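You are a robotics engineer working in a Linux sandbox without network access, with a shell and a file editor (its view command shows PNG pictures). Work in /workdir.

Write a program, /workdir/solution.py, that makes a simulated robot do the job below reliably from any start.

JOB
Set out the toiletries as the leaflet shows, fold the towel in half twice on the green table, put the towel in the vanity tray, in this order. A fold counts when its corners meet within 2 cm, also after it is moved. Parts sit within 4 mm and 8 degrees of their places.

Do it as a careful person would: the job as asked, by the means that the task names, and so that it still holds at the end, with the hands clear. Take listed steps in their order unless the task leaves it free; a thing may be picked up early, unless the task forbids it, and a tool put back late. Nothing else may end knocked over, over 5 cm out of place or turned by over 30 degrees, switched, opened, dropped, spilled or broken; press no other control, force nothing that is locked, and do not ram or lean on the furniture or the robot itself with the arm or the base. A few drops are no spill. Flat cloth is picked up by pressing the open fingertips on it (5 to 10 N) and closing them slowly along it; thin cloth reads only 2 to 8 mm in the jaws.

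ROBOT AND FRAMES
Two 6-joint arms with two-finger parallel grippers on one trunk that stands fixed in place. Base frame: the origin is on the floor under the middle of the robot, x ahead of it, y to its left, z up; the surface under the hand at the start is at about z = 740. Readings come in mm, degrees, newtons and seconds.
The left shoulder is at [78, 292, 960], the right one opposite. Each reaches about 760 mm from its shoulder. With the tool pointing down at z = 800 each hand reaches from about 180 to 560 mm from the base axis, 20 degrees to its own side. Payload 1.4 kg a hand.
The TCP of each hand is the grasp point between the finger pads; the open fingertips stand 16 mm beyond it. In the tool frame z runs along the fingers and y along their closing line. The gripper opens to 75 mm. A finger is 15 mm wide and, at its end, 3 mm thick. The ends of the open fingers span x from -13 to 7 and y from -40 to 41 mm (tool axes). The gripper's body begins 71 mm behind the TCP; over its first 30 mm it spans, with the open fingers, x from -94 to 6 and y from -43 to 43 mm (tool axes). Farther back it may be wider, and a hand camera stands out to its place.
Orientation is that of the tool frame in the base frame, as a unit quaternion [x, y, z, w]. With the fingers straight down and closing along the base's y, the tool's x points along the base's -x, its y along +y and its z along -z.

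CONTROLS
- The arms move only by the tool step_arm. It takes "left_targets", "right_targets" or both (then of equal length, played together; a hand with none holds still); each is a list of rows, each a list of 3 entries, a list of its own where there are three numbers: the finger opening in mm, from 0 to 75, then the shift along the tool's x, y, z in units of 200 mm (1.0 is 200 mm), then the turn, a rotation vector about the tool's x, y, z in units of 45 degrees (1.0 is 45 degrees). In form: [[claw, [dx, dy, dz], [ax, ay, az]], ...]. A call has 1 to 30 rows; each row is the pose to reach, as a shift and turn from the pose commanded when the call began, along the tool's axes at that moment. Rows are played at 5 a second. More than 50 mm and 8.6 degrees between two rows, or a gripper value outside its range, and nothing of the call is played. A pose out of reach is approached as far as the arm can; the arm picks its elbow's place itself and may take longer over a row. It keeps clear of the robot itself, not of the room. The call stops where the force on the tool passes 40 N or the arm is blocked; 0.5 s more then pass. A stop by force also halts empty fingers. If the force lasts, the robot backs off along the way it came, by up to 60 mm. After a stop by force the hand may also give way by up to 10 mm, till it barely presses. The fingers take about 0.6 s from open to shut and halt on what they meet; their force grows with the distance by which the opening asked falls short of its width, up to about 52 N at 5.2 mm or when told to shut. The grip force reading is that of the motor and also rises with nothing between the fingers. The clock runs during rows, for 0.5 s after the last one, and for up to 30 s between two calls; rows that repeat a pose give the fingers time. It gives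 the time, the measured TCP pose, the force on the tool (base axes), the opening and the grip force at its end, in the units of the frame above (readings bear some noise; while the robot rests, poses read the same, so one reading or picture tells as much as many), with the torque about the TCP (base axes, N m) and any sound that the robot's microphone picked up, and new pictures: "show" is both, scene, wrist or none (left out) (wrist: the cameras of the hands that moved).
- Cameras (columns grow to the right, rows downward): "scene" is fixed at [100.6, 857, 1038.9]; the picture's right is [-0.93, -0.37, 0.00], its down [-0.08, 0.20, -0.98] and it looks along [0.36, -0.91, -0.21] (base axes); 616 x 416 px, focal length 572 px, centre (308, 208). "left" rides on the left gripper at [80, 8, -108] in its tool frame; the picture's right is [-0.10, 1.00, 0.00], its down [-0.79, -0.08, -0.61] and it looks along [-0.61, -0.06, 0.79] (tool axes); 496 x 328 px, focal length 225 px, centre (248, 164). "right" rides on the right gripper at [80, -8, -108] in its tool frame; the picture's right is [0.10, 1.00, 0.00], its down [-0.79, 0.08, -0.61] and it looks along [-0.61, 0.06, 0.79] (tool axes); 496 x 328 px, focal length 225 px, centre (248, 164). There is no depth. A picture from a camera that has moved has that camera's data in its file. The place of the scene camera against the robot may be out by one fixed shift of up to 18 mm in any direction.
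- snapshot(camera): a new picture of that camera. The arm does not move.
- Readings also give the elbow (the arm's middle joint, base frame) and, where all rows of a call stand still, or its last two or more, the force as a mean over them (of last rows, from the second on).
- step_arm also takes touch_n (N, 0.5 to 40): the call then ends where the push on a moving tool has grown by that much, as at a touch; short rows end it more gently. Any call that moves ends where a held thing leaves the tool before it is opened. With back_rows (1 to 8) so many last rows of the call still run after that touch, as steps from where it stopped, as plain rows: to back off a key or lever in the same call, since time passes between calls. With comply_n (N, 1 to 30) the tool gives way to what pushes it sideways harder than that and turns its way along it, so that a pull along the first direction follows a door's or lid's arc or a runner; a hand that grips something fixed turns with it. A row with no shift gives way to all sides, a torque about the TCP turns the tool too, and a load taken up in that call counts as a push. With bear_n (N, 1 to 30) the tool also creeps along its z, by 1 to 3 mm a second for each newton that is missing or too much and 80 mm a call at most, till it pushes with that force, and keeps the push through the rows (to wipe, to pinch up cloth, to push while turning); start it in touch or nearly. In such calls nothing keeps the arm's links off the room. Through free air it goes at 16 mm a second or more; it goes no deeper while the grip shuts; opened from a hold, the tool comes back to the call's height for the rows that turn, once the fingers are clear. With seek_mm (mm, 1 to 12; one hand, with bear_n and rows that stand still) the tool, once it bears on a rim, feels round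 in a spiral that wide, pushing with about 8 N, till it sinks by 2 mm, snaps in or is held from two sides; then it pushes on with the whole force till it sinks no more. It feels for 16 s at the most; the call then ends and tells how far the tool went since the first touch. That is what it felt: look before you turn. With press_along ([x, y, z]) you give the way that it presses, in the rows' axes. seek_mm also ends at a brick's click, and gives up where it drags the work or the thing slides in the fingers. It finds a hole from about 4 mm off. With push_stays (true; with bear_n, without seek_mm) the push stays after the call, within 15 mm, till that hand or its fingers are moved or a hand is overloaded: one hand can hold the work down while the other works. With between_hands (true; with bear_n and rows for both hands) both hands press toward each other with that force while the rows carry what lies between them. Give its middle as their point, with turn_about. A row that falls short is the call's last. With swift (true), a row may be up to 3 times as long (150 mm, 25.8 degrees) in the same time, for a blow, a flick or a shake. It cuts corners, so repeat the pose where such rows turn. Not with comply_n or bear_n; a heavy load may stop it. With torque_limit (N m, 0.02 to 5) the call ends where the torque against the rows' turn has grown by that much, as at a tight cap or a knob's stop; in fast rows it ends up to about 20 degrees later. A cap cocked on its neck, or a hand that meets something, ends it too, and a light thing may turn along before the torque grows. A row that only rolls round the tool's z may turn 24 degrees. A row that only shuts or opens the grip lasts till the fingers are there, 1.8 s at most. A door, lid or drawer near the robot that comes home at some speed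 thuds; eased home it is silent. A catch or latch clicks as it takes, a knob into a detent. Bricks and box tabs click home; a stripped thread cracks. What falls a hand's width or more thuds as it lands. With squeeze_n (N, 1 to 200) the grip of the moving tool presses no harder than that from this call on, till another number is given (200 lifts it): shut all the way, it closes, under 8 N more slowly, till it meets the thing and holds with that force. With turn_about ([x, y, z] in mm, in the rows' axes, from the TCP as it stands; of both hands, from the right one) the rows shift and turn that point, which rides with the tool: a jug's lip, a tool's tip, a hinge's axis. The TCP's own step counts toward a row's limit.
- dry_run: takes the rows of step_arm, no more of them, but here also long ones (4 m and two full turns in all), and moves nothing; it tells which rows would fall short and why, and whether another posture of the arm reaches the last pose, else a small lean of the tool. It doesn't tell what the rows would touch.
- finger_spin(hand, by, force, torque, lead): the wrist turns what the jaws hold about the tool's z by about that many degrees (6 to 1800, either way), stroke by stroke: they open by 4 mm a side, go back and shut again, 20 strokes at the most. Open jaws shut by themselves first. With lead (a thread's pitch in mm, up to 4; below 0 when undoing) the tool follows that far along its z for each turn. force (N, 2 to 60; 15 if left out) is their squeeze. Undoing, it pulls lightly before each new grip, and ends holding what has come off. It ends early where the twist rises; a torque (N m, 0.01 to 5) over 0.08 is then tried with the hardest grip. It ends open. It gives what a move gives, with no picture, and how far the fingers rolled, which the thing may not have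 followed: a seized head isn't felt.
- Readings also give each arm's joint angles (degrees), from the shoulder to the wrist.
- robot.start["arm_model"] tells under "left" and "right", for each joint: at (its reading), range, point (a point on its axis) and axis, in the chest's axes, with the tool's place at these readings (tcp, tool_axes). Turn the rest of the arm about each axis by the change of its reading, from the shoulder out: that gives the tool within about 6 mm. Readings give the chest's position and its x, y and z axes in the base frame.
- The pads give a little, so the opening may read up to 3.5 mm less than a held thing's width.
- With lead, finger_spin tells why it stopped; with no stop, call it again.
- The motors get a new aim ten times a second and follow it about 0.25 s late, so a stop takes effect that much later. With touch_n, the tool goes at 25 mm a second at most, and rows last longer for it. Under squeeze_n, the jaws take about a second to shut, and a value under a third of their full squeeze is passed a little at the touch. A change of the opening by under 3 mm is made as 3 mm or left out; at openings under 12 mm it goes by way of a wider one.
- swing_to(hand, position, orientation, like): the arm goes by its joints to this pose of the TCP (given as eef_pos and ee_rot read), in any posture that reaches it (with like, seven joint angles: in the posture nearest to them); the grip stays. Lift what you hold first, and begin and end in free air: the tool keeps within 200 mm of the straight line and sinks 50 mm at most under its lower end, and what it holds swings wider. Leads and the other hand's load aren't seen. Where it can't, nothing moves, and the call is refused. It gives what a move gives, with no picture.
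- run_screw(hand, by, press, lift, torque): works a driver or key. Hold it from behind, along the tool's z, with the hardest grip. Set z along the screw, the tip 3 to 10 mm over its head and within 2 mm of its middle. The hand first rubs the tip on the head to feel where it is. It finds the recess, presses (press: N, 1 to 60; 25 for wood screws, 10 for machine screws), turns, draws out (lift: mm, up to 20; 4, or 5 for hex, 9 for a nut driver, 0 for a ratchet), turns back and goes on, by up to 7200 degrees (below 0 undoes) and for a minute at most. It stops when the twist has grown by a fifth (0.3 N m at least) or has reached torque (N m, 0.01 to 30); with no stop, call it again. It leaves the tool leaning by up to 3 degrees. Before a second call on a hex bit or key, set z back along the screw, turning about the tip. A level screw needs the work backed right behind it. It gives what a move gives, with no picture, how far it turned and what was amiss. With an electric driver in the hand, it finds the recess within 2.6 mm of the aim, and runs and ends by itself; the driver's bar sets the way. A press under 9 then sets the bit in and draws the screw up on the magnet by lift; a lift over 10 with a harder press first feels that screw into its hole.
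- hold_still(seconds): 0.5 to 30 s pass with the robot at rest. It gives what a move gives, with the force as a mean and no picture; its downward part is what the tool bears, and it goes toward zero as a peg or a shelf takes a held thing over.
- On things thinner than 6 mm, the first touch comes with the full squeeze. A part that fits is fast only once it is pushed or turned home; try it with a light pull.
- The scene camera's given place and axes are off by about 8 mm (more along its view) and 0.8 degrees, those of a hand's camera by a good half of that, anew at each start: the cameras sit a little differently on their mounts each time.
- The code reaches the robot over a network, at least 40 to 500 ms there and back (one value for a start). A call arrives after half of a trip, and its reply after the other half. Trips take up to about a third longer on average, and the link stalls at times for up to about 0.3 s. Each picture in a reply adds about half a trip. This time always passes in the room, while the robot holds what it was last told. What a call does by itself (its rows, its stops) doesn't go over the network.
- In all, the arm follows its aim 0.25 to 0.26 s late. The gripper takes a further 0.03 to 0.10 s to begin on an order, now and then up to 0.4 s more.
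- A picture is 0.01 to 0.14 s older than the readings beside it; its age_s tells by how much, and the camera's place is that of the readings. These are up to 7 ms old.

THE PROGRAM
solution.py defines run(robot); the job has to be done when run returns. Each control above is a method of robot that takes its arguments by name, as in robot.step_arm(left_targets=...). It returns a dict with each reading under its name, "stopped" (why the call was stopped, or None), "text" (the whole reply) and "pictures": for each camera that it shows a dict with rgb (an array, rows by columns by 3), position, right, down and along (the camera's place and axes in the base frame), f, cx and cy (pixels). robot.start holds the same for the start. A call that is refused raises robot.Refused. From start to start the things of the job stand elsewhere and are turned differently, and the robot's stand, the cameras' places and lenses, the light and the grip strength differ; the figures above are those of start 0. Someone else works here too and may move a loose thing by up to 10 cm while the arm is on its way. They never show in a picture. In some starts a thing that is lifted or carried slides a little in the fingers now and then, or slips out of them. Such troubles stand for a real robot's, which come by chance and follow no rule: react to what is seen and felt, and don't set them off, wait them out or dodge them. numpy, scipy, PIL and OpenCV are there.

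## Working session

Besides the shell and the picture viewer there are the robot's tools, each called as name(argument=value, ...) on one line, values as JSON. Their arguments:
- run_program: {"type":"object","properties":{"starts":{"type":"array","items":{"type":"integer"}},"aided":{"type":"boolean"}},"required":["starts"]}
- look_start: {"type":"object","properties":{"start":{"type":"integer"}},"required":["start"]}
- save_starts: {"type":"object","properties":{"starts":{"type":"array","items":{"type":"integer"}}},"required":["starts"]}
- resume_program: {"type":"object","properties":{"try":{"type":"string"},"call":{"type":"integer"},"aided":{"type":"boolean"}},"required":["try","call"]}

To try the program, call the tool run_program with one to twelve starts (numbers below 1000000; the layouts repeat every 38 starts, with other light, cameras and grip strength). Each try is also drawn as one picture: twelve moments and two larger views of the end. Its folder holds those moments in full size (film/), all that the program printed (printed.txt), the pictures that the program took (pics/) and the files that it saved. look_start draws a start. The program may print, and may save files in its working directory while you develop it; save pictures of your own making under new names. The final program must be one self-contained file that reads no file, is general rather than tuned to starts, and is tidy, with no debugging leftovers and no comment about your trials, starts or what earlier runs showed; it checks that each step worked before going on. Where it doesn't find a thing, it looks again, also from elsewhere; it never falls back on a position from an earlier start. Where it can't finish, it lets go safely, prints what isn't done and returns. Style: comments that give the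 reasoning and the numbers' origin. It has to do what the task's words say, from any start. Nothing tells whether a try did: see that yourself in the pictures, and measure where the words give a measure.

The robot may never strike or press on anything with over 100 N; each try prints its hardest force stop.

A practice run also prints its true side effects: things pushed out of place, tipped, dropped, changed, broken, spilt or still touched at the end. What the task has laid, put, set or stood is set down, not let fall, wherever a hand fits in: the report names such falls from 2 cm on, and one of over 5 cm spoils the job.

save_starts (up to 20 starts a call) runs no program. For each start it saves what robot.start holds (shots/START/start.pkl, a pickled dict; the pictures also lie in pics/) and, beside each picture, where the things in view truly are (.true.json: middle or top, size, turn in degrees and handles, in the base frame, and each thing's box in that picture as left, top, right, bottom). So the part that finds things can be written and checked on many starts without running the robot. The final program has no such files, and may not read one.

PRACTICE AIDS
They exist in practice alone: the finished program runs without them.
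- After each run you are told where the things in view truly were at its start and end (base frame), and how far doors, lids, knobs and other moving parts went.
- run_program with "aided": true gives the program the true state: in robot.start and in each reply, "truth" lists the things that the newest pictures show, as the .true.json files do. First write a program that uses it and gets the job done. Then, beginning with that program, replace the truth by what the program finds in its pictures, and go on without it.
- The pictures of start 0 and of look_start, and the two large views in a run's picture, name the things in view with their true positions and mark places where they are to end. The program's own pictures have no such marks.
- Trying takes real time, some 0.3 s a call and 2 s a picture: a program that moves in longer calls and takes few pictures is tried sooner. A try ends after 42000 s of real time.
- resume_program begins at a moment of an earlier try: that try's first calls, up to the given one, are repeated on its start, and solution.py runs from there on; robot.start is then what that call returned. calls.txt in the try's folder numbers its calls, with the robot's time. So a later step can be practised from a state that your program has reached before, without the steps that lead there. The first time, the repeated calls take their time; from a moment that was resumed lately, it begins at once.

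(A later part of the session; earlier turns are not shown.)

View /workdir/v/a.png

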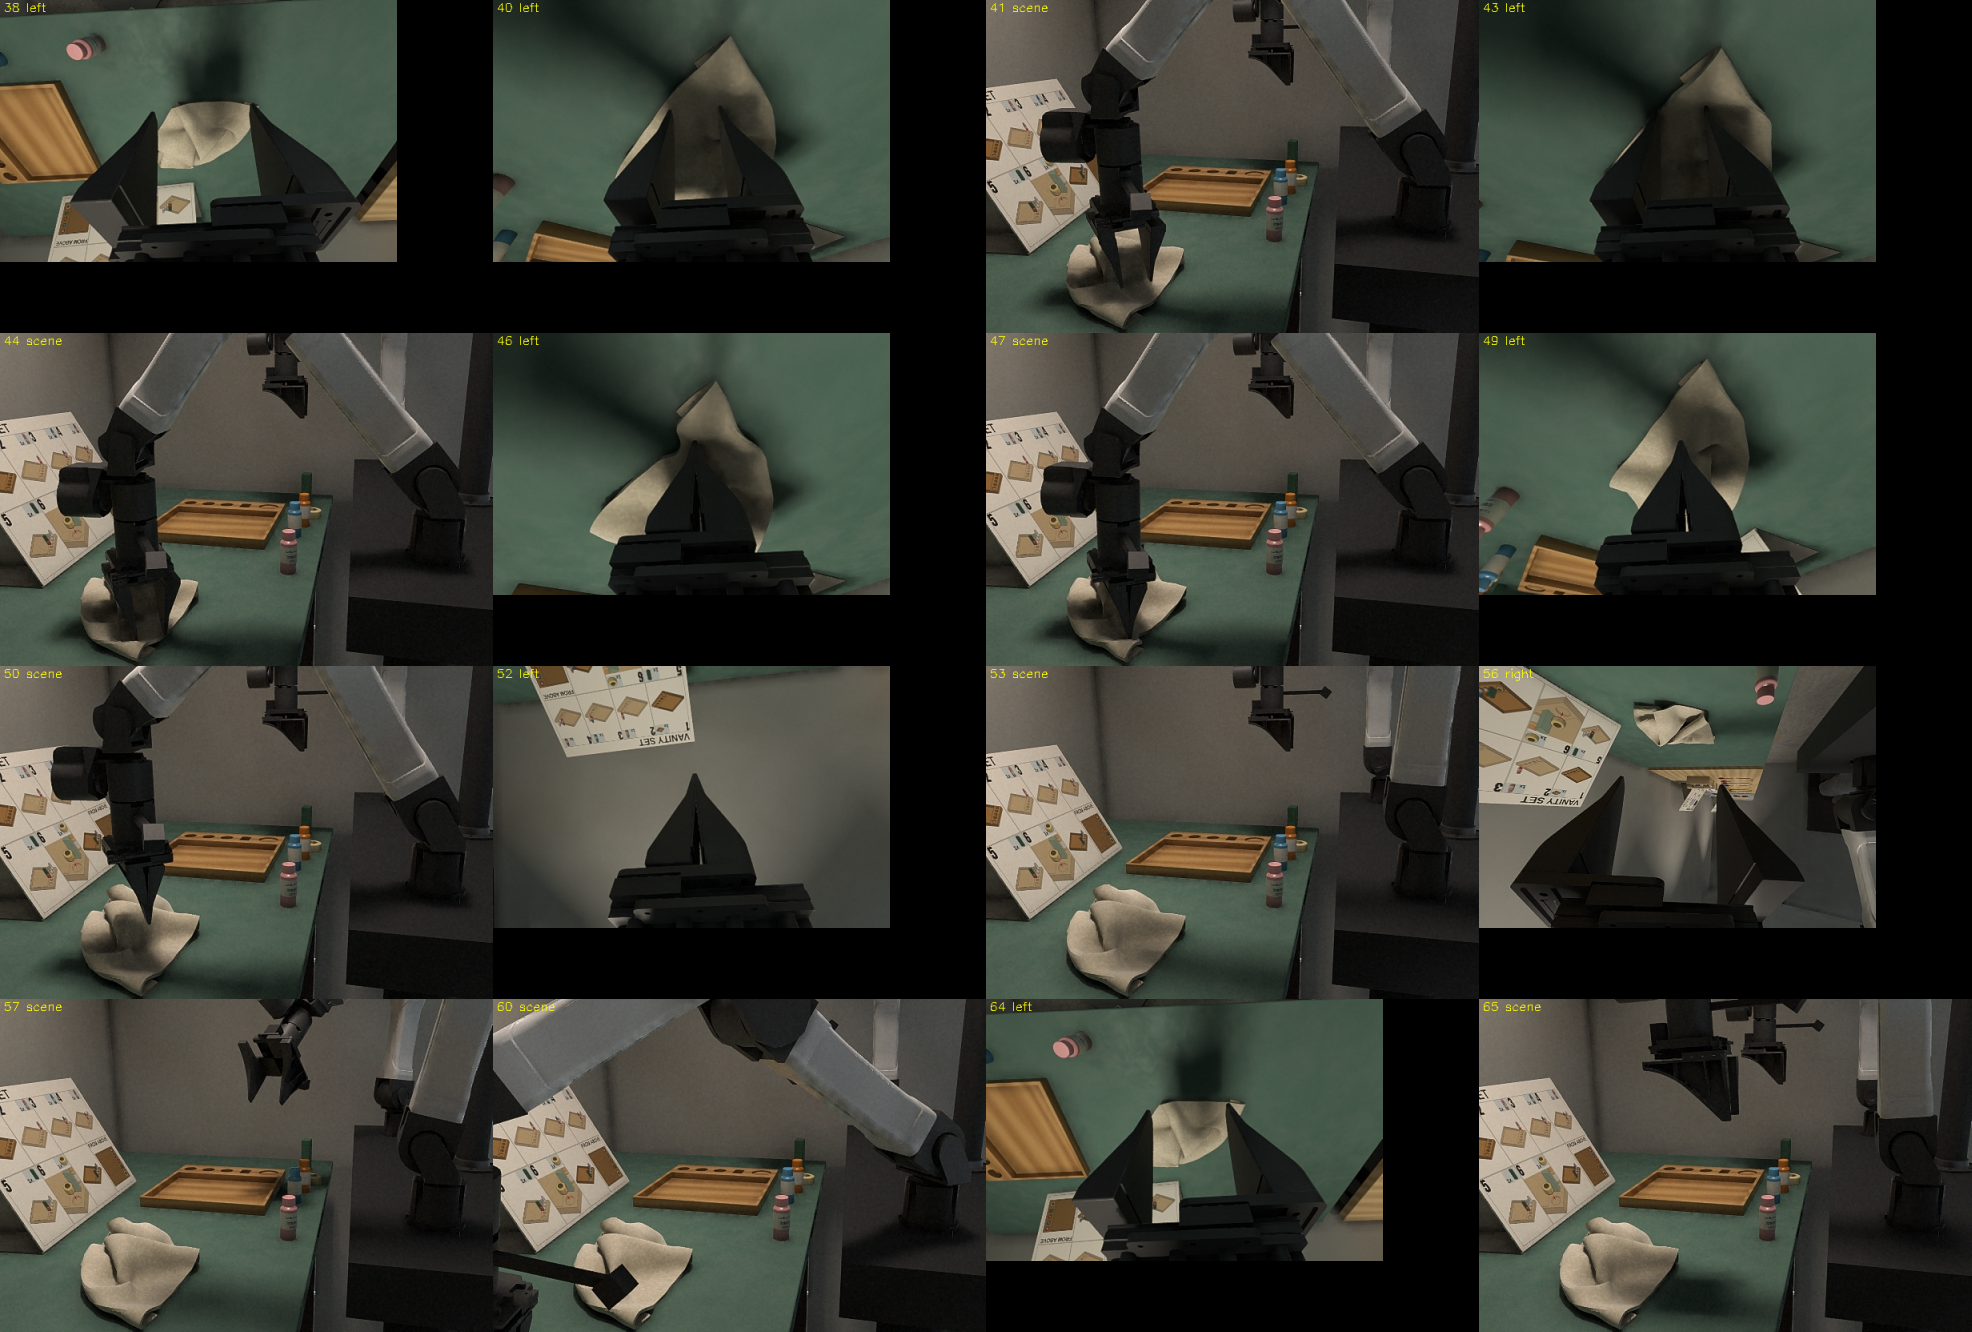

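```bash
cd /workdir && ls && ls src exp runs && wc -l src/*.py && cat src/00_head.py src/10_arm.py
```

```text
build.py
col0.py
col1.py
ed.py
exp
kin.py
mont.py
pics
rp.py
runs
shots
solution.py
src
start0
summ.py
tip0.py
tip1.py
tr0.py
tr1.pkl
tr1.py
tr2.pkl
tr2.py
tr3.py
tr4.py
v
exp:
e1.py
e2.py

runs:
002_start1
005_start0
006_start0
007_start0
007_start6
007_start8
008_start0
008_start19
008_start26
009_start13

src:
00_head.py
10_arm.py
20_view.py
30_tray.py
dev.py
   76 src/00_head.py
  262 src/10_arm.py
   85 src/20_view.py
  269 src/30_tray.py
   53 src/dev.py
  745 total
"""Set out the toiletries, fold the towel twice and lay it in the vanity tray.

Lengths are in mm and angles in degrees, in the base frame unless said otherwise.
"""
import cv2
import numpy as np
from scipy import ndimage
from scipy.optimize import least_squares
from scipy.spatial.transform import Rotation

TABLE_Z = 740.0
UP = np.array([0.0, 0.0, 1.0])
OPEN = 75.0
TIP = 16.0  # the fingertips stand this far beyond the TCP


class Failure(Exception):
    """A step did not work."""


# ---------------------------------------------------------------- geometry

def turn(degrees):
    """Rotation matrices for rotation vectors."""
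    return Rotation.from_rotvec(np.radians(degrees)).as_matrix()


def turn_of(matrix):
    """Rotation vectors for rotation matrices."""
    return np.degrees(Rotation.from_matrix(matrix).as_rotvec())


def tool(yaw, pitch=0.0, roll=0.0):
    """Tool axes. With no pitch the fingers point down and the camera looks
    toward `yaw`; pitch swings the fingertips out that way."""
    angles = np.stack(np.broadcast_arrays(yaw, -np.asarray(pitch), roll), -1)
    return Rotation.from_euler("ZYX", angles, degrees=True).as_matrix() @ np.diag([-1.0, 1.0, -1.0])


def heading(yaw):
    """Level unit vectors."""
    yaw = np.radians(yaw)
    return np.stack([np.cos(yaw), np.sin(yaw), 0 * yaw], -1)


def bearing(v):
    return np.degrees(np.arctan2(v[..., 1], v[..., 0]))


def wrap(angle, period=360.0):
    return (angle + period / 2) % period - period / 2


def norm(v):
    return np.linalg.norm(v, axis=-1)


def unit(v):
    return v / (norm(v)[..., None] + 1e-9)


def at(xy, z):
    """The given points, moved to height z."""
    xy = np.asarray(xy, float)[..., :2]
    return np.concatenate([xy, np.broadcast_to(z, xy.shape[:-1])[..., None]], -1)


def grid(*axes):
    return np.stack(np.meshgrid(*axes, indexing="ij"), -1)


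def apply(R, v):
    """R @ v for stacks of matrices and vectors."""
    return np.einsum("...ij,...j->...i", R, v)


# ---------------------------------------------------------------- the arms

# A joint trails its command by this much, as friction holds it against its soft drive.
DRAG = np.array([0.28, 0.7, 0.65, 0.65, 0.42, 0.38])
# Half the play between motor and link. Gravity takes it up in the three pitch joints.
PLAY = np.array([0.12, 0.0, 0.0, 0.0, 0.08, 0.0])
# Hand drawn in before its own shoulder, fingers down, high over the table.
PARKED = np.array([0.0, 2.0, 98.0, 80.0, 90.0, 0.0])
# The corners of the open fingertips that stand highest in a hand picture (tool axes).
TIP_MARKS = np.array([[7.0, -39.25, 14.0], [7.0, 39.25, 14.0]])


class Arm:
    """Kinematics of one arm, as read and as calibrated, and its present state."""

    def __init__(self, name, start):
        model, picture = start["arm_model"][name], start["pictures"][name]
        chest, axes = np.array(start["chest position"]), np.array(start["chest axes"])
        self.name = name
        self.joints = [i for i, axis in enumerate(model["axis"]) if np.any(axis)]
        self.q0 = np.array(model["at"])[self.joints]
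        self.low, self.high = np.array(model["range"])[self.joints].T
        self.points = np.array(model["point"])[self.joints] @ axes + chest
        self.axes = unit(np.array(model["axis"])[self.joints] @ axes)
        self.p0 = np.array(model["tcp"]) @ axes + chest
        self.R0 = turn(turn_of((np.array(model["tool_axes"]) @ axes).T))
        self.eye = self.R0.T @ (picture["position"] - self.p0)
        self.eye_axes = self.R0.T @ camera_axes(picture)
        self.base = self.points[0]
        # Joint offsets (6), shift of the whole arm (3), the camera's turn (3) and shift (3) on its mount.
        self.errors = np.zeros(15)
        self.q = self.q0.copy()
        self.command = self.q0.copy()
        self.slack = np.zeros(6)
        self.gap = self.opening = OPEN  # as asked and as read
        self.force = np.zeros(3)
        self.white = table_colour(picture["rgb"])

    def chain(self, q):
        """TCP, tool axes, joint points and joint axes for rows of joint angles."""
        q = np.atleast_2d(q)
        R, t, points, axes = np.tile(np.eye(3), (len(q), 1, 1)), 0.0, [], []
        for i in range(6):
            points.append(R @ self.points[i] + t)
            axes.append(R @ self.axes[i])
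            R = R @ turn(np.outer(q[:, i] - self.q0[i], self.axes[i]))
            t = points[i] - R @ self.points[i]
        return R @ self.p0 + t, R @ self.R0, np.stack(points, 1), np.stack(axes, 1)

    def jacobian(self, q):
        """Shift of the TCP and turn of the tool per degree of each joint."""
        p, _, points, axes = self.chain(q)
        return np.concatenate([np.radians(np.cross(axes, p[:, None] - points)), axes], 2).transpose(0, 2, 1)

    def pose(self, q=None):
        """Where the hand truly is at these motor angles (by default, now)."""
        q = self.q + self.slack if q is None else q
        links = q + self.errors[:6]
        links[..., 1] += 0.25 * np.sin(np.radians(q[..., 1]))  # the arm bends as it leans out
        p, R = self.chain(links)[:2]
        p = p + self.errors[6:9]
        return (p, R) if q.ndim > 1 else (p[0], R[0])

    def mount(self):
        """The camera's true place and axes in the tool frame."""
        return self.eye + self.errors[12:], turn(self.errors[9:12]) @ self.eye_axes

    def camera(self, p, R):
        eye, axes = self.mount()
        return p + R @ eye, R @ axes

    def solve(self, p, R, seed=None, margin=2.0):
        """Motor angles that truly bring the hand to the poses, and whether they do."""
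        single = np.ndim(p) == 1 and np.ndim(R) == 2
        n = max(len(np.atleast_2d(p)), R.size // 9)
        p, R = np.broadcast_to(p, (n, 3)), np.broadcast_to(R, (n, 3, 3))
        if seed is None:
            seed = np.tile([0.0, 25.0, 80.0, 50.0, 90.0, 0.0], (n, 1))
            azimuth = bearing(p + R @ [-44.0, 0.0, -167.0] - self.base)  # of the wrist's middle
            seed[:, 0] = self.axes[0, 2] * azimuth
            seed[:, 5] = self.axes[0, 2] * wrap(azimuth + 90 - bearing(R[:, :, 1]))
        q = np.array(np.broadcast_to(seed, (n, 6)))
        weight = np.array([1, 1, 1, 3, 3, 3])  # a degree counts as 3 mm
        for _ in range(16):
            now_p, now_R = self.pose(q)
            miss = np.c_[p - now_p, turn_of(R @ now_R.transpose(0, 2, 1))] * weight
            if np.abs(miss).max() < 0.01:
                break
            J = self.jacobian(q + self.errors[:6]) * weight[:, None]
            Jt = J.transpose(0, 2, 1)
            step = np.linalg.solve(Jt @ J + 0.02 * np.eye(6), Jt @ miss[..., None])[..., 0]
            step /= np.maximum(1, np.abs(step).max(1, keepdims=True) / 25)
            q = np.clip(q + step, self.low + margin, self.high - margin)
            q[:, 2] = np.maximum(q[:, 2], 20 + margin)  # the elbow is straight at 14 degrees
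        reached = norm(miss) < 0.5
        return (q[0], reached[0]) if single else (q, reached)

    def read(self, reply):
        """Take over a reply. Joints are read to 0.1 degrees, a millimetre at the
        hand; the finer reading of the TCP sharpens them."""
        q = np.array(reply[self.name + "_joint angles"])[self.joints]
        J = self.jacobian(q)[0, :3]
        miss = reply[self.name + "_eef_pos"] - self.chain(q)[0][0]
        self.follow(q + np.linalg.solve(J.T @ J + 10 * np.eye(6), J.T @ miss))
        self.opening = reply[self.name + "_finger_gap"]
        self.force = np.array(reply[self.name + "_wrist_force"])

    def follow(self, q):
        self.slack = np.clip(self.slack - (q - self.q), -PLAY, PLAY)
        self.q = q


def hand_balls(gap):
    """Balls (x, y, z, radius in tool axes) that fill out the fingers, the gripper and its camera."""
    finger = [(0, 2, 10, 6), (0, 4, -5, 7), (-14, 4, -5, 7), (-3, 7, -24, 11), (-26, 7, -24, 11),
              (-8, 11, -50, 16), (-40, 10, -52, 16), (-78, 8, -62, 16)]
    balls = [(x, side * (gap / 2 + y), z, r) for x, y, z, r in finger for side in (-1, 1)]
    balls += [(x, y, -84, 22) for x in (-16, -44, -74) for y in (-24, 24)]
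    balls += [(-44, 0, -130, 38), (-44, 0, -185, 38), (-100, 0, -185, 48),
              (10, 0, -120, 10), (35, 0, -120, 10), (60, 0, -120, 10), (88, 0, -118, 22)]
    return np.array(balls, float)


class Body:
    """Moves the arms and takes their pictures."""

    def __init__(self, robot):
        self.robot = robot
        self.left, self.right = self.arms = [Arm(name, robot.start) for name in ("left", "right")]

    def call(self, control, **arguments):
        reply = getattr(self.robot, control)(**arguments)
        for arm in self.arms:
            arm.read(reply)
        return reply

    def anchor(self, arm):
        """Rows count from the commanded pose, which no reading gives. Command the present pose
        outright, so that it is known from here on."""
        p, R = self.chain_pose(arm)
        like = np.zeros(7)
        like[arm.joints] = arm.command = arm.q.copy()
        try:
            self.call("swing_to", hand=arm.name, position=p.tolist(),
                      orientation=Rotation.from_matrix(R).as_quat().tolist(), like=like.tolist())
        except self.robot.Refused as refusal:  #dbg
            note("anchor refused", refusal)  #dbg
        except self.robot.Refused:
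            pass  # the reading is then the best guess

    @staticmethod
    def chain_pose(arm):
        p, R = arm.chain(arm.q)[:2]
        return p[0], R[0]

    def play(self, tracks, **options):
        """Send rows of commanded joint angles and openings, {arm: (angles, gaps)}."""
        tracks = split_long_rows(tracks)
        for first in range(0, max(len(angles) for angles, _ in tracks.values()), 30):
            targets = {}
            for arm, (angles, gaps) in tracks.items():
                angles, gaps = angles[first:first + 30], gaps[first:first + 30]
                p, R = arm.chain(np.r_[[arm.command], angles])[:2]
                shifts, turns = (p[1:] - p[0]) @ R[0] / 200, turn_of(R[0].T @ R[1:]) / 45
                targets[arm.name + "_targets"] = [[float(np.clip(g, 0, OPEN)), s.tolist(), t.tolist()]
                                                  for g, s, t in zip(gaps, shifts, turns)]
            reply = self.call("step_arm", **targets, **options)
            for arm, (angles, _) in tracks.items():
                arm.command, arm.gap = angles[:first + 30][-1], targets[arm.name + "_targets"][-1][0]
            if reply["stopped"]:
                note("STOPPED", reply["stopped"])  #dbg
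                for arm in tracks:
                    self.anchor(arm)
                raise Failure("a move was stopped: " + str(reply["stopped"]))

    def track(self, tracks, **options):
        """Lead the joints along rows of angles, commanding each ahead by its drag."""
        commands = {}
        for arm, (angles, gaps) in tracks.items():
            lead, leads = np.clip(arm.command - arm.q, -DRAG, DRAG), []
            for q in angles:
                lead = np.clip(lead + 12 * (q - arm.q), -DRAG, DRAG)
                leads.append(lead)
                arm.follow(q)
            commands[arm] = (angles + leads, gaps)
        self.play(commands, **options)

    def move_all(self, paths, speed=150.0, **options):
        """Move hands together in straight lines through {arm: [(p, R) or (p, R, gap), ...]}."""
        knots, spans = {}, 1e-3
        for arm, path in paths.items():
            p, R = (np.array([now] + [knot[i] for knot in path]) for i, now in enumerate(arm.pose()))
            gaps = [arm.gap]
            for knot in path:
                gaps.append(knot[2] if len(knot) > 2 else gaps[-1])
            turns = turn_of(R[1:] @ R[:-1].transpose(0, 2, 1))
            knots[arm] = p, R, turns, gaps
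            spans = np.maximum(spans, np.maximum(norm(np.diff(p, axis=0)) / speed, norm(turns) / 30))
        share = timing(spans)
        leg = np.minimum(share.astype(int), len(spans) - 1)
        part = (share - leg)[:, None]
        tracks = {}
        for arm, (p, R, turns, gaps) in knots.items():
            angles, reached = arm.solve(p[leg] + part * (p[leg + 1] - p[leg]), turn(part * turns[leg]) @ R[leg], arm.q)
            if not reached.all(): note("unreached rows", arm.name, int((~reached).sum()), len(reached), p[-1])  #dbg
            tracks[arm] = angles, np.interp(share, np.arange(len(gaps)), gaps)
        self.track(tracks, **options)

    def move(self, arm, *path, **options):
        self.move_all({arm: path}, **options)

    def swing(self, goals, speed=190.0):
        """Move by the joints to {arm: angles}, which stays in reach all the way."""
        seconds = 1e-3
        for arm, q in goals.items():
            p, R = arm.pose(np.linspace(arm.q, q, 11))
            seconds = max(seconds, 10 * norm(np.diff(p, axis=0)).max() / speed,
                          10 * norm(turn_of(R[1:] @ R[:-1].transpose(0, 2, 1))).max() / 32)
        share = timing([seconds])[:, None]
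        self.track({arm: (arm.q + share * (q - arm.q), arm.gap) for arm, q in goals.items()})

    def settle(self, arm, p, R, within=(0.7, 0.7, 1.5), tries=4):
        """Nudge the joints until the readings put the hand at the pose."""
        goal = arm.solve(p, R, arm.q)[0]
        for _ in range(tries):
            if norm((arm.pose()[0] - p) / within) < 1:
                break
            miss, lead = goal - arm.q - arm.slack, arm.command - arm.q
            way = np.sign(miss)
            # A joint that is already being pulled the right way needs only that much more.
            pull = way * np.maximum(way * lead, 0.85 * DRAG)
            command = np.where(np.abs(miss) > 0.04, goal + way * PLAY + pull, arm.q + 0.8 * lead)
            self.play({arm: (command[None], arm.gap)})

    def grip(self, arm, gap, rows=1, **options):
        """Work the fingers, over that many rows, with the arm at rest."""
        self.play({arm: (np.tile(arm.command, (rows, 1)), np.linspace(arm.gap, gap, rows + 1)[1:])}, **options)

    def look(self, arm):
        return View(arm, self.robot.snapshot(camera=arm.name)["pictures"][arm.name])


def split_long_rows(tracks):
    """Put in rows wherever a step would come near the limit of 50 mm and 8.6 degrees."""
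    rows, parts = {}, 1
    for arm, (angles, gaps) in tracks.items():
        rows[arm] = np.c_[np.r_[[arm.command], angles], np.r_[arm.gap, np.broadcast_to(gaps, len(angles))]]
        p, R = arm.chain(rows[arm][:, :6])[:2]
        sizes = np.maximum(norm(np.diff(p, axis=0)) / 48, norm(turn_of(R[1:] @ R[:-1].transpose(0, 2, 1))) / 7.6)
        parts = np.maximum(parts, np.ceil(sizes).astype(int))
    for arm, r in rows.items():
        rows[arm] = np.concatenate([np.linspace(a, b, n + 1)[1:] for a, b, n in zip(r, r[1:], parts)])
    return {arm: (r[:, :6], r[:, 6]) for arm, r in rows.items()}


def timing(spans):
    """How far along legs of these durations (s) each row is, easing in and out over two rows."""
    ends = np.r_[0, np.cumsum(spans)]
    steps = np.convolve(np.ones(int(np.ceil(5 * ends[-1]))), [1, 2, 1])
    return np.interp(np.cumsum(steps) / steps.sum() * ends[-1], ends, np.arange(len(ends)))
```

```bash
cd /workdir && cat src/20_view.py src/30_tray.py
```

```text
# ---------------------------------------------------------------- pictures

def camera_axes(picture):
    return turn(turn_of(np.c_[picture["right"], picture["down"], picture["along"]]))


def log_colour(rgb):
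    """log(red / green) and log(blue / green): these hardly change in a shadow."""
    logs = np.log(cv2.GaussianBlur(rgb.astype(np.float32), (0, 0), 0.8) + 3)
    return logs[..., 0] - logs[..., 1], logs[..., 2] - logs[..., 1]


def table_colour(rgb):
    """The table's colour in one camera. All colours are measured against it,
    which takes out the cast of that camera and of the light."""
    red, blue = log_colour(rgb)
    green = (red + blue < -0.18) & (red < 0.04) & (red > -0.4) & (blue > -0.45) & (rgb[..., 1] > 45)
    return np.array([np.median(red[green]), np.median(blue[green])]) if green.any() else np.array([-0.19, -0.17])


class View:
    """One hand picture with the calibrated pose of its camera."""

    def __init__(self, arm, picture):
        self.arm, self.opening = arm, arm.opening
        self.f, self.middle = picture["f"], np.array([picture["cx"], picture["cy"]]) - 0.5
        self.size = np.array(picture["rgb"].shape[1::-1])
        self.rgb = picture["rgb"] * np.exp([-arm.white[0], 0, -arm.white[1]]).astype(np.float32)
        self.light = self.rgb.mean(2)
        self.red, self.blue = log_colour(self.rgb)
        # The picture's own pose is given more finely than the joint readings.
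        R = camera_axes(picture) @ arm.eye_axes.T
        read_p, read_R = arm.chain(arm.q)[:2]
        miss = np.r_[picture["position"] - R @ arm.eye - read_p[0], turn_of(R @ read_R[0].T)]
        self.q = arm.q + np.linalg.solve(arm.jacobian(arm.q)[0], miss) + arm.slack
        self.place()

    def place(self):
        """Work out the camera's pose and what its own hand hides, by the present calibration."""
        self.eye, self.axes = self.arm.camera(*self.arm.pose(self.q))
        finger = np.array([(7, 0, 15), (7, 3, 15), (-6, 0, 16), (6, 24, -60), (6, 28, -72), (6, 19, -45),
                           (6, 0, -72), (-94, 0, -58), (-94, 24, -72)], float)
        parts = [(finger + [0, self.opening / 2, 0]) * [1, side, 1] for side in (-1, 1)]
        parts.append(grid([-94.0, 6.0], [-45.0, 45.0], [-100.0, -63.0]).reshape(-1, 3))
        hand = np.zeros(self.light.shape, np.uint8)
        for part in parts:
            cv2.fillConvexPoly(hand, cv2.convexHull(np.rint(self.project(part, *self.arm.mount())).astype(np.int32)), 1)
        self.free = cv2.dilate(hand, np.ones((5, 5), np.uint8)) == 0

    def project(self, points, eye=None, axes=None):
        local = (points - self.eye) @ self.axes if eye is None else (points - eye) @ axes
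        return local[..., :2] / np.maximum(local[..., 2:], 1) * self.f + self.middle

    def rays(self, pixels):
        return at((pixels - self.middle) / self.f, 1.0) @ self.axes.T

    def hit(self, pixels, z):
        """Where the pixels' rays meet the level z."""
        rays = self.rays(pixels)
        return self.eye + rays * ((z - self.eye[2]) / np.minimum(rays[..., 2:], -1e-3))

    def sample(self, image, points):
        """What an image of this view shows at points in the room (0 outside the picture)."""
        return pick(image, self.project(points))

    def table(self):
        return self.free & (self.red < 0.11) & (self.red + self.blue < 0.16) & (self.light > 14)

    def wood(self):
        return self.free & (self.red > 0.37) & (self.blue < -0.08)


def pick(image, pixels):
    return ndimage.map_coordinates(np.asarray(image, np.float32), [pixels[..., 1], pixels[..., 0]], order=1)


def strongest(slopes, offsets):
    """For each row of slopes across an edge: where it peaks, to a fraction of a step, and how high."""
    rows, i = np.arange(len(slopes)), slopes[:, 1:-1].argmax(1) + 1
    before, peak, after = slopes[rows, i - 1], slopes[rows, i], slopes[rows, i + 1]
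    fraction = np.clip(0.5 * (before - after) / (before - 2 * peak + after - 1e-9), -0.5, 0.5)
    proper = (peak >= np.maximum(before, after)) & (np.minimum(before, after) > 0)
    return offsets[i] + fraction * (offsets[1] - offsets[0]), peak * proper


# ---------------------------------------------------------------- the tray

# The tray's own frame: origin on the floor under its middle, x along the row of wells from the soap's
# toward the bottles', y from that row toward the towel's compartment. Sizes as measured on the tray.
TRAY_HALF = np.array([138.0, 142.0])
TRAY_TOP = TABLE_Z + 24
TRAY_FLOOR = TABLE_Z + 6
BAY_MIDDLE, BAY_HALF = np.array([0.0, 34.0]), np.array([130.0, 100.0])
WELL_Y = -104.0
ROUND_WELLS = [(110.0, 16.4), (60.0, 16.4), (10.0, 16.4), (-100.0, 24.6)]  # x, radius
SQUARE_WELL_X, SQUARE_WELL_HALF = -40.0, np.array([12.3, 18.3])
BEVEL = 0.7  # rims are rounded, so their dark side shows this much wider


class Tray:
    """Where the tray stands."""

    def __init__(self, x, y, yaw):
        self.origin, self.yaw, self.axes = np.array([x, y, 0.0]), yaw, turn(yaw * UP)

    def to_room(self, points):
        return np.asarray(points) @ self.axes.T + self.origin

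    def to_own(self, points):
        return (points - self.origin) @ self.axes


def tray_edges(eye, rough):
    """Points on the tray's edges that show well from `eye` (tray frame), the level direction toward their
    brighter or wooden side, and whether they stand against the table. The light comes from above, so
    tops are bright and walls dark; a wall seen nearly edge-on blurs two edges and is left out."""
    points, sides, outer = [], [], []

    def add(xy, side, z, shows, outline=False):
        points.append(at(xy, z)[shows])
        sides.append(at(side, 0.0)[shows])
        outer.append(np.full(shows.sum(), outline))

    def facing(xy, normal):
        return ((eye[:2] - xy) * normal).sum(1) / (eye[2] - TRAY_TOP)

    def rectangle(middle, half, count):
        normal = np.repeat([[1, 0], [0, 1], [-1, 0], [0, -1]], count, 0)
        along = np.tile(np.linspace(-1, 1, count + 2)[1:-1], 4)[:, None] * normal[:, ::-1]
        return middle + (normal + along) * half, normal

    xy, out = rectangle(0, TRAY_HALF, 28)
    add(xy, -out, TRAY_TOP, facing(xy, out) < -0.02, True)
    add(xy, -out, TABLE_Z, facing(xy, out) > (-0.02 if rough else 0.3), True)
    if rough:  # from far off, only the outline cannot be mistaken for another edge
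        return np.concatenate(points), np.concatenate(sides), np.concatenate(outer)
    add(xy, -out, TRAY_TOP, facing(xy, out) > 0.3)
    for middle, half, count in ((BAY_MIDDLE, BAY_HALF, 24), ([SQUARE_WELL_X, WELL_Y], SQUARE_WELL_HALF, 4)):
        xy, out = rectangle(middle, half + BEVEL, count)
        add(xy, out, TRAY_TOP, facing(xy, -out) > 0.25)
    out = heading(np.arange(0, 360, 18))[:, :2]
    for x, radius in ROUND_WELLS:
        xy = [x, WELL_Y] + (radius + BEVEL) * out
        add(xy, out, TRAY_TOP, (facing(xy, -out) > 0.25) | (radius < 20))  # the deep wells are dark all round
    return np.concatenate(points), np.concatenate(sides), np.concatenate(outer)


class TrayFit:
    """The camera's pose in the tray's frame, found by laying the tray's edges on those of a picture."""

    def __init__(self, view, tray, reaches=(20, 12, 8, 6, 4, 2.5, 2), trust=0.05):
        self.view = view
        eye, axes = tray.to_own(view.eye), tray.axes.T @ view.axes
        warmth = view.rgb[..., 0] - view.rgb[..., 1]

        def camera(x):  # turns are in fifths of a degree, about a millimetre on the table
            return eye + x[:3], turn(x[3:6] / 5) @ axes

        x = np.zeros(7)
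        for reach in reaches:
            points, sides, outer = tray_edges(camera(x)[0], reach > 10)
            pixels = view.project(points, *camera(x))
            along = unit(view.project(points + np.cross(sides, UP), *camera(x)) - pixels)
            across = view.project(points + sides, *camera(x)) - pixels
            across = unit(across - along * (across * along).sum(1, keepdims=True))
            offsets = np.arange(-reach - 3, reach + 3.1, 0.5)
            lines = pixels[:, None] + offsets[:, None] * across[:, None]
            values = np.where(outer[:, None], pick(warmth, lines), pick(view.light, lines))
            slopes = ndimage.gaussian_filter1d(values, 1.5, axis=1, order=1)[:, 5:-5]
            red, free = pick(view.red, lines), pick(view.free, lines) > 0.9
            beyond = np.where(outer[:, None], red[:, :-10] < 0.17, red[:, :-10] > 0.3)
            found, height = strongest(slopes * (beyond & (red[:, 10:] > 0.3) & free[:, 10:] & free[:, :-10]),
                                      offsets[5:-5])
            seen = height > 0.8
            points, across, inner = points[seen], across[seen], ~outer[seen]
            edge = pixels[seen] + found[seen, None] * across

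            def misses(x):  # blur moves a light-to-dark edge toward the dark, by about 0.3 px
                miss = ((view.project(points, *camera(x)) - edge) * across).sum(1) + inner * (x[6] - 0.3)
                return np.r_[miss, trust * x[:6], 3 * x[6]]

            x, J, miss = robust_fit(misses, x, len(points), max(reach / 6, 0.4))
        self.eye, self.axes = camera(x)
        self.spread = 0.4 ** 2 * np.linalg.inv(J.T @ J)[:6, :6]
        agree = np.abs(miss) < 0.7
        wells = (np.abs(points[:, 1] - WELL_Y) < 28) & (np.abs(points[:, 0]) < 130)
        self.count, self.wells = agree.sum(), (agree & wells).sum()
        self.good = self.count > max(50, 0.7 * len(agree)) and self.wells > max(16, 0.6 * wells.sum())

    def tray(self):
        """Where the tray stands if the view's own pose is right."""
        R = self.view.axes @ self.axes.T
        middle = self.view.hit(self.view.project(TRAY_TOP * UP, self.eye, self.axes), TRAY_TOP)
        return Tray(middle[0], middle[1], bearing(R[:, 0]))


def robust_fit(misses, x, count, scale, rounds=5):
    """Gauss-Newton steps in which the first `count` misses weigh less the farther they exceed `scale`."""
    for _ in range(rounds):
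        miss = misses(x)
        weight = np.ones(len(miss))
        weight[:count] = (1 + (miss[:count] / scale) ** 2) ** -0.5
        J = np.array([misses(x + 0.01 * step) - miss for step in np.eye(len(x))]).T / 0.01 * weight[:, None]
        x = x - np.linalg.lstsq(J, miss * weight, rcond=None)[0]
    return x, J, misses(x)[:count]


def spot_tray(view):
    """The best place for a tray-sized square of wood with green around it, and its score (1 is perfect)."""
    cells = grid(np.arange(100, 950, 8.0), np.arange(-750, 750, 8.0))
    wood, table = (view.sample(image, at(cells, TRAY_TOP - 8)) for image in (view.wood(), view.table()))
    around = at(grid(*[np.arange(-272, 273, 8.0)] * 2), 0.0)
    best = []
    for yaw in range(-45, 45, 5):
        out = np.abs(around @ turn(yaw * UP)).max(2)
        inside, ring = (out < 140).astype(np.float32), ((out > 140) & (out < 190)).astype(np.float32)
        score = (cv2.filter2D(wood, -1, inside - ring, borderType=cv2.BORDER_CONSTANT)
                 + cv2.filter2D(table, -1, 0.5 * ring - inside, borderType=cv2.BORDER_CONSTANT))
        best.append((score.max() / (inside + 0.5 * ring).sum(), *cells.reshape(-1, 2)[score.argmax()], yaw))
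    return max(best)


def find_tray(view):
    """Fit the tray with no guess. Its outline is nearly square, so the wells tell which way it faces."""
    score, x, y, yaw = spot_tray(view)
    if score < 0.2:
        return None
    fit = max((TrayFit(view, Tray(x, y, yaw + quarter)) for quarter in (0, 90, 180, -90)), key=lambda f: f.wells)
    return fit if fit.good else None


# ---------------------------------------------------------------- calibration

# Likely sizes of Arm.errors: the wrist's joints are read worst.
ERROR_SIZES = np.array([0.6, 0.8, 0.8, 3, 3, 3, 10, 6, 6, 0.4, 0.4, 0.4, 5, 5, 5])


def fingertip_pixels(views):
    """The open fingers are the only thing that stays put and dark in all of a hand's pictures."""
    mean = np.mean([view.rgb.max(2) for view in views], 0)
    arm, tips = views[0].arm, []
    for column, row in views[0].project(TIP_MARKS, arm.eye, arm.eye_axes).astype(int):
        window = mean[row - 30:row + 35, column - 35:column + 35]
        dark = cv2.resize(window, None, fx=4, fy=4) < (np.percentile(window, 2) + np.percentile(window, 60)) / 2
        labels = ndimage.label(dark)[0]
        rows, columns = np.nonzero(labels == np.bincount(labels[-1], minlength=2)[1:].argmax() + 1)
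        if not len(rows):
            raise Failure("the fingers do not show in the %s camera" % arm.name)
        tips.append([column - 35.5 + (columns[rows < rows.min() + 10].mean() + 0.5) / 4, row - 30.5 + rows.min() / 4])
    return np.array(tips)


def adjust(tray, fits, tips):
    """Choose the arms' errors and the tray's place that best explain all fits and fingertip pixels."""
    arms = list(dict.fromkeys(fit.view.arm for fit in fits))
    own = {arm: [fit for fit in fits if fit.view.arm is arm] for arm in arms}
    # What the model leaves unexplained: about 0.4 mm and 0.08 degrees a view.
    weights = {arm: np.array([np.linalg.inv(np.linalg.cholesky(fit.spread + 0.4 ** 2 * np.eye(6))) for fit in own[arm]])
               for arm in arms}

    def misses(x):
        place, seen, rest = Tray(*x[:3]), [], []
        for arm, errors in zip(arms, x[3:].reshape(-1, 15)):
            arm.errors = errors
            eyes, axes = arm.camera(*arm.pose(np.array([fit.view.q for fit in own[arm]])))
            turns = turn_of(place.axes.T @ axes @ np.array([fit.axes.T for fit in own[arm]]))
            seen.append(apply(weights[arm], np.c_[place.to_own(eyes) - [fit.eye for fit in own[arm]], 5 * turns]))
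            rest.append(errors / ERROR_SIZES)
            if arm in tips:
                rest.append((own[arm][0].view.project(TIP_MARKS, *arm.mount()) - tips[arm]).ravel() / 0.4)
        return np.concatenate([np.concatenate(seen).ravel()] + rest)

    x = np.concatenate([[*tray.origin[:2], tray.yaw]] + [arm.errors for arm in arms])
    for scale in (30, 3):
        x, _, miss = robust_fit(misses, x, 6 * len(fits), scale, rounds=4)
    if len(tips) == 2: note("adjust", norm(miss.reshape(-1, 6)), x)  #dbg
    for fit in fits:
        fit.view.place()
    return Tray(*x[:3])


def calibration_postures(view, tray, count):
    """Postures of the view's arm that show the tray and between them tell most about the arm's errors."""
    arm = view.arm
    q = np.random.default_rng(0).uniform([-40, -5, 45, 20, 55, -85], [40, 55, 125, 84, 125, 85], (12000, 6))
    q[:, 0] += arm.axes[0, 2] * bearing(tray.origin - arm.base)
    p, R = arm.pose(q)
    balls = hand_balls(OPEN)
    room = p[:, None] + balls[:, :3] @ R.transpose(0, 2, 1)
    own = tray.to_own(room)
    # The room is not mapped yet: stay high, short of the leaflet, near the tray and off the other arm.
    safe = ((room[..., 2] - balls[:, 3] > 885) & (own[..., 0] < 110) & (own[..., 1] - balls[:, 3] > -260)
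            & (room[..., 0] > 190) & (room[..., 1] * np.sign(arm.base[1]) > -130)).all(1)
    marks = tray.to_room(at(grid([-120, -40, 40, 120], [-130, -80, 30, 130]).reshape(-1, 2), TRAY_TOP))

    def pixels(q):
        eyes, axes = arm.camera(*arm.pose(q))
        return view.project(marks, eyes[:, None], axes)

    q = q[safe]
    shown = pick(view.free, pixels(q))
    keep = shown.mean(1) >= min(0.75, np.sort(shown.mean(1))[-60:].min(initial=1))
    q, shown = q[keep], shown[keep]
    errors, before, slopes = arm.errors, pixels(q), []
    for step in np.diag(0.1 * ERROR_SIZES):
        arm.errors = errors + step
        slopes.append((10 * (pixels(q) - before) * shown[..., None]).reshape(len(q), -1))
    arm.errors = errors
    gains = np.einsum("ink,jnk->nij", slopes, slopes)
    known, chosen = np.eye(15), []
    for _ in range(min(count, len(q))):
        worth = np.linalg.slogdet(known + gains)[1]
        worth[chosen] = -np.inf
        chosen.append(worth.argmax())
        known = known + gains[chosen[-1]]
    return sorted(q[chosen], key=lambda angles: angles[5])


def calibrate(body):
    """Find the tray and use it as the gauge for both arms. Returns it and the views taken."""
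    views, first = [], None
    for arm in body.arms:
        body.anchor(arm)
    for left, right in ((25, 25), (0, 45), (50, 5), (-25, 20)):
        body.swing({body.left: PARKED + [left, 0, 0, 0, 0, 0], body.right: PARKED + [right, 0, 0, 0, 0, 0]})
        views += [body.look(arm) for arm in body.arms]
        first = max(filter(None, map(find_tray, views[-2:])), key=lambda fit: fit.wells, default=None)
        if first and first.wells > 35:
            break
    else:
        raise Failure("the vanity tray was not found")
    fits, tips = [first], {}
    tray = adjust(first.tray(), fits, tips)
    for arm in sorted(body.arms, key=lambda arm: arm is not first.view.arm):
        own = [view for view in views if view.arm is arm]
        for q in calibration_postures(own[0], tray, 7):
            body.swing({other: q if other is arm else PARKED for other in body.arms})
            own.append(body.look(arm))
            views.append(own[-1])
            fit = TrayFit(own[-1], tray)
            note("cal view", arm.name, q, fit.count, fit.wells, fit.good)  #dbg
            fit = fit if fit.good else find_tray(own[-1])
            if fit and abs(wrap(fit.tray().yaw - tray.yaw)) < 30:
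                fits.append(fit)
                tray = adjust(tray, fits, tips)
        if sum(fit.view.arm is arm for fit in fits) < 3:
            raise Failure("the %s camera could not measure the tray" % arm.name)
        tips[arm] = fingertip_pixels(own)
        tray = adjust(tray, fits, tips)
    for view in views:
        view.place()
    return tray, views
```

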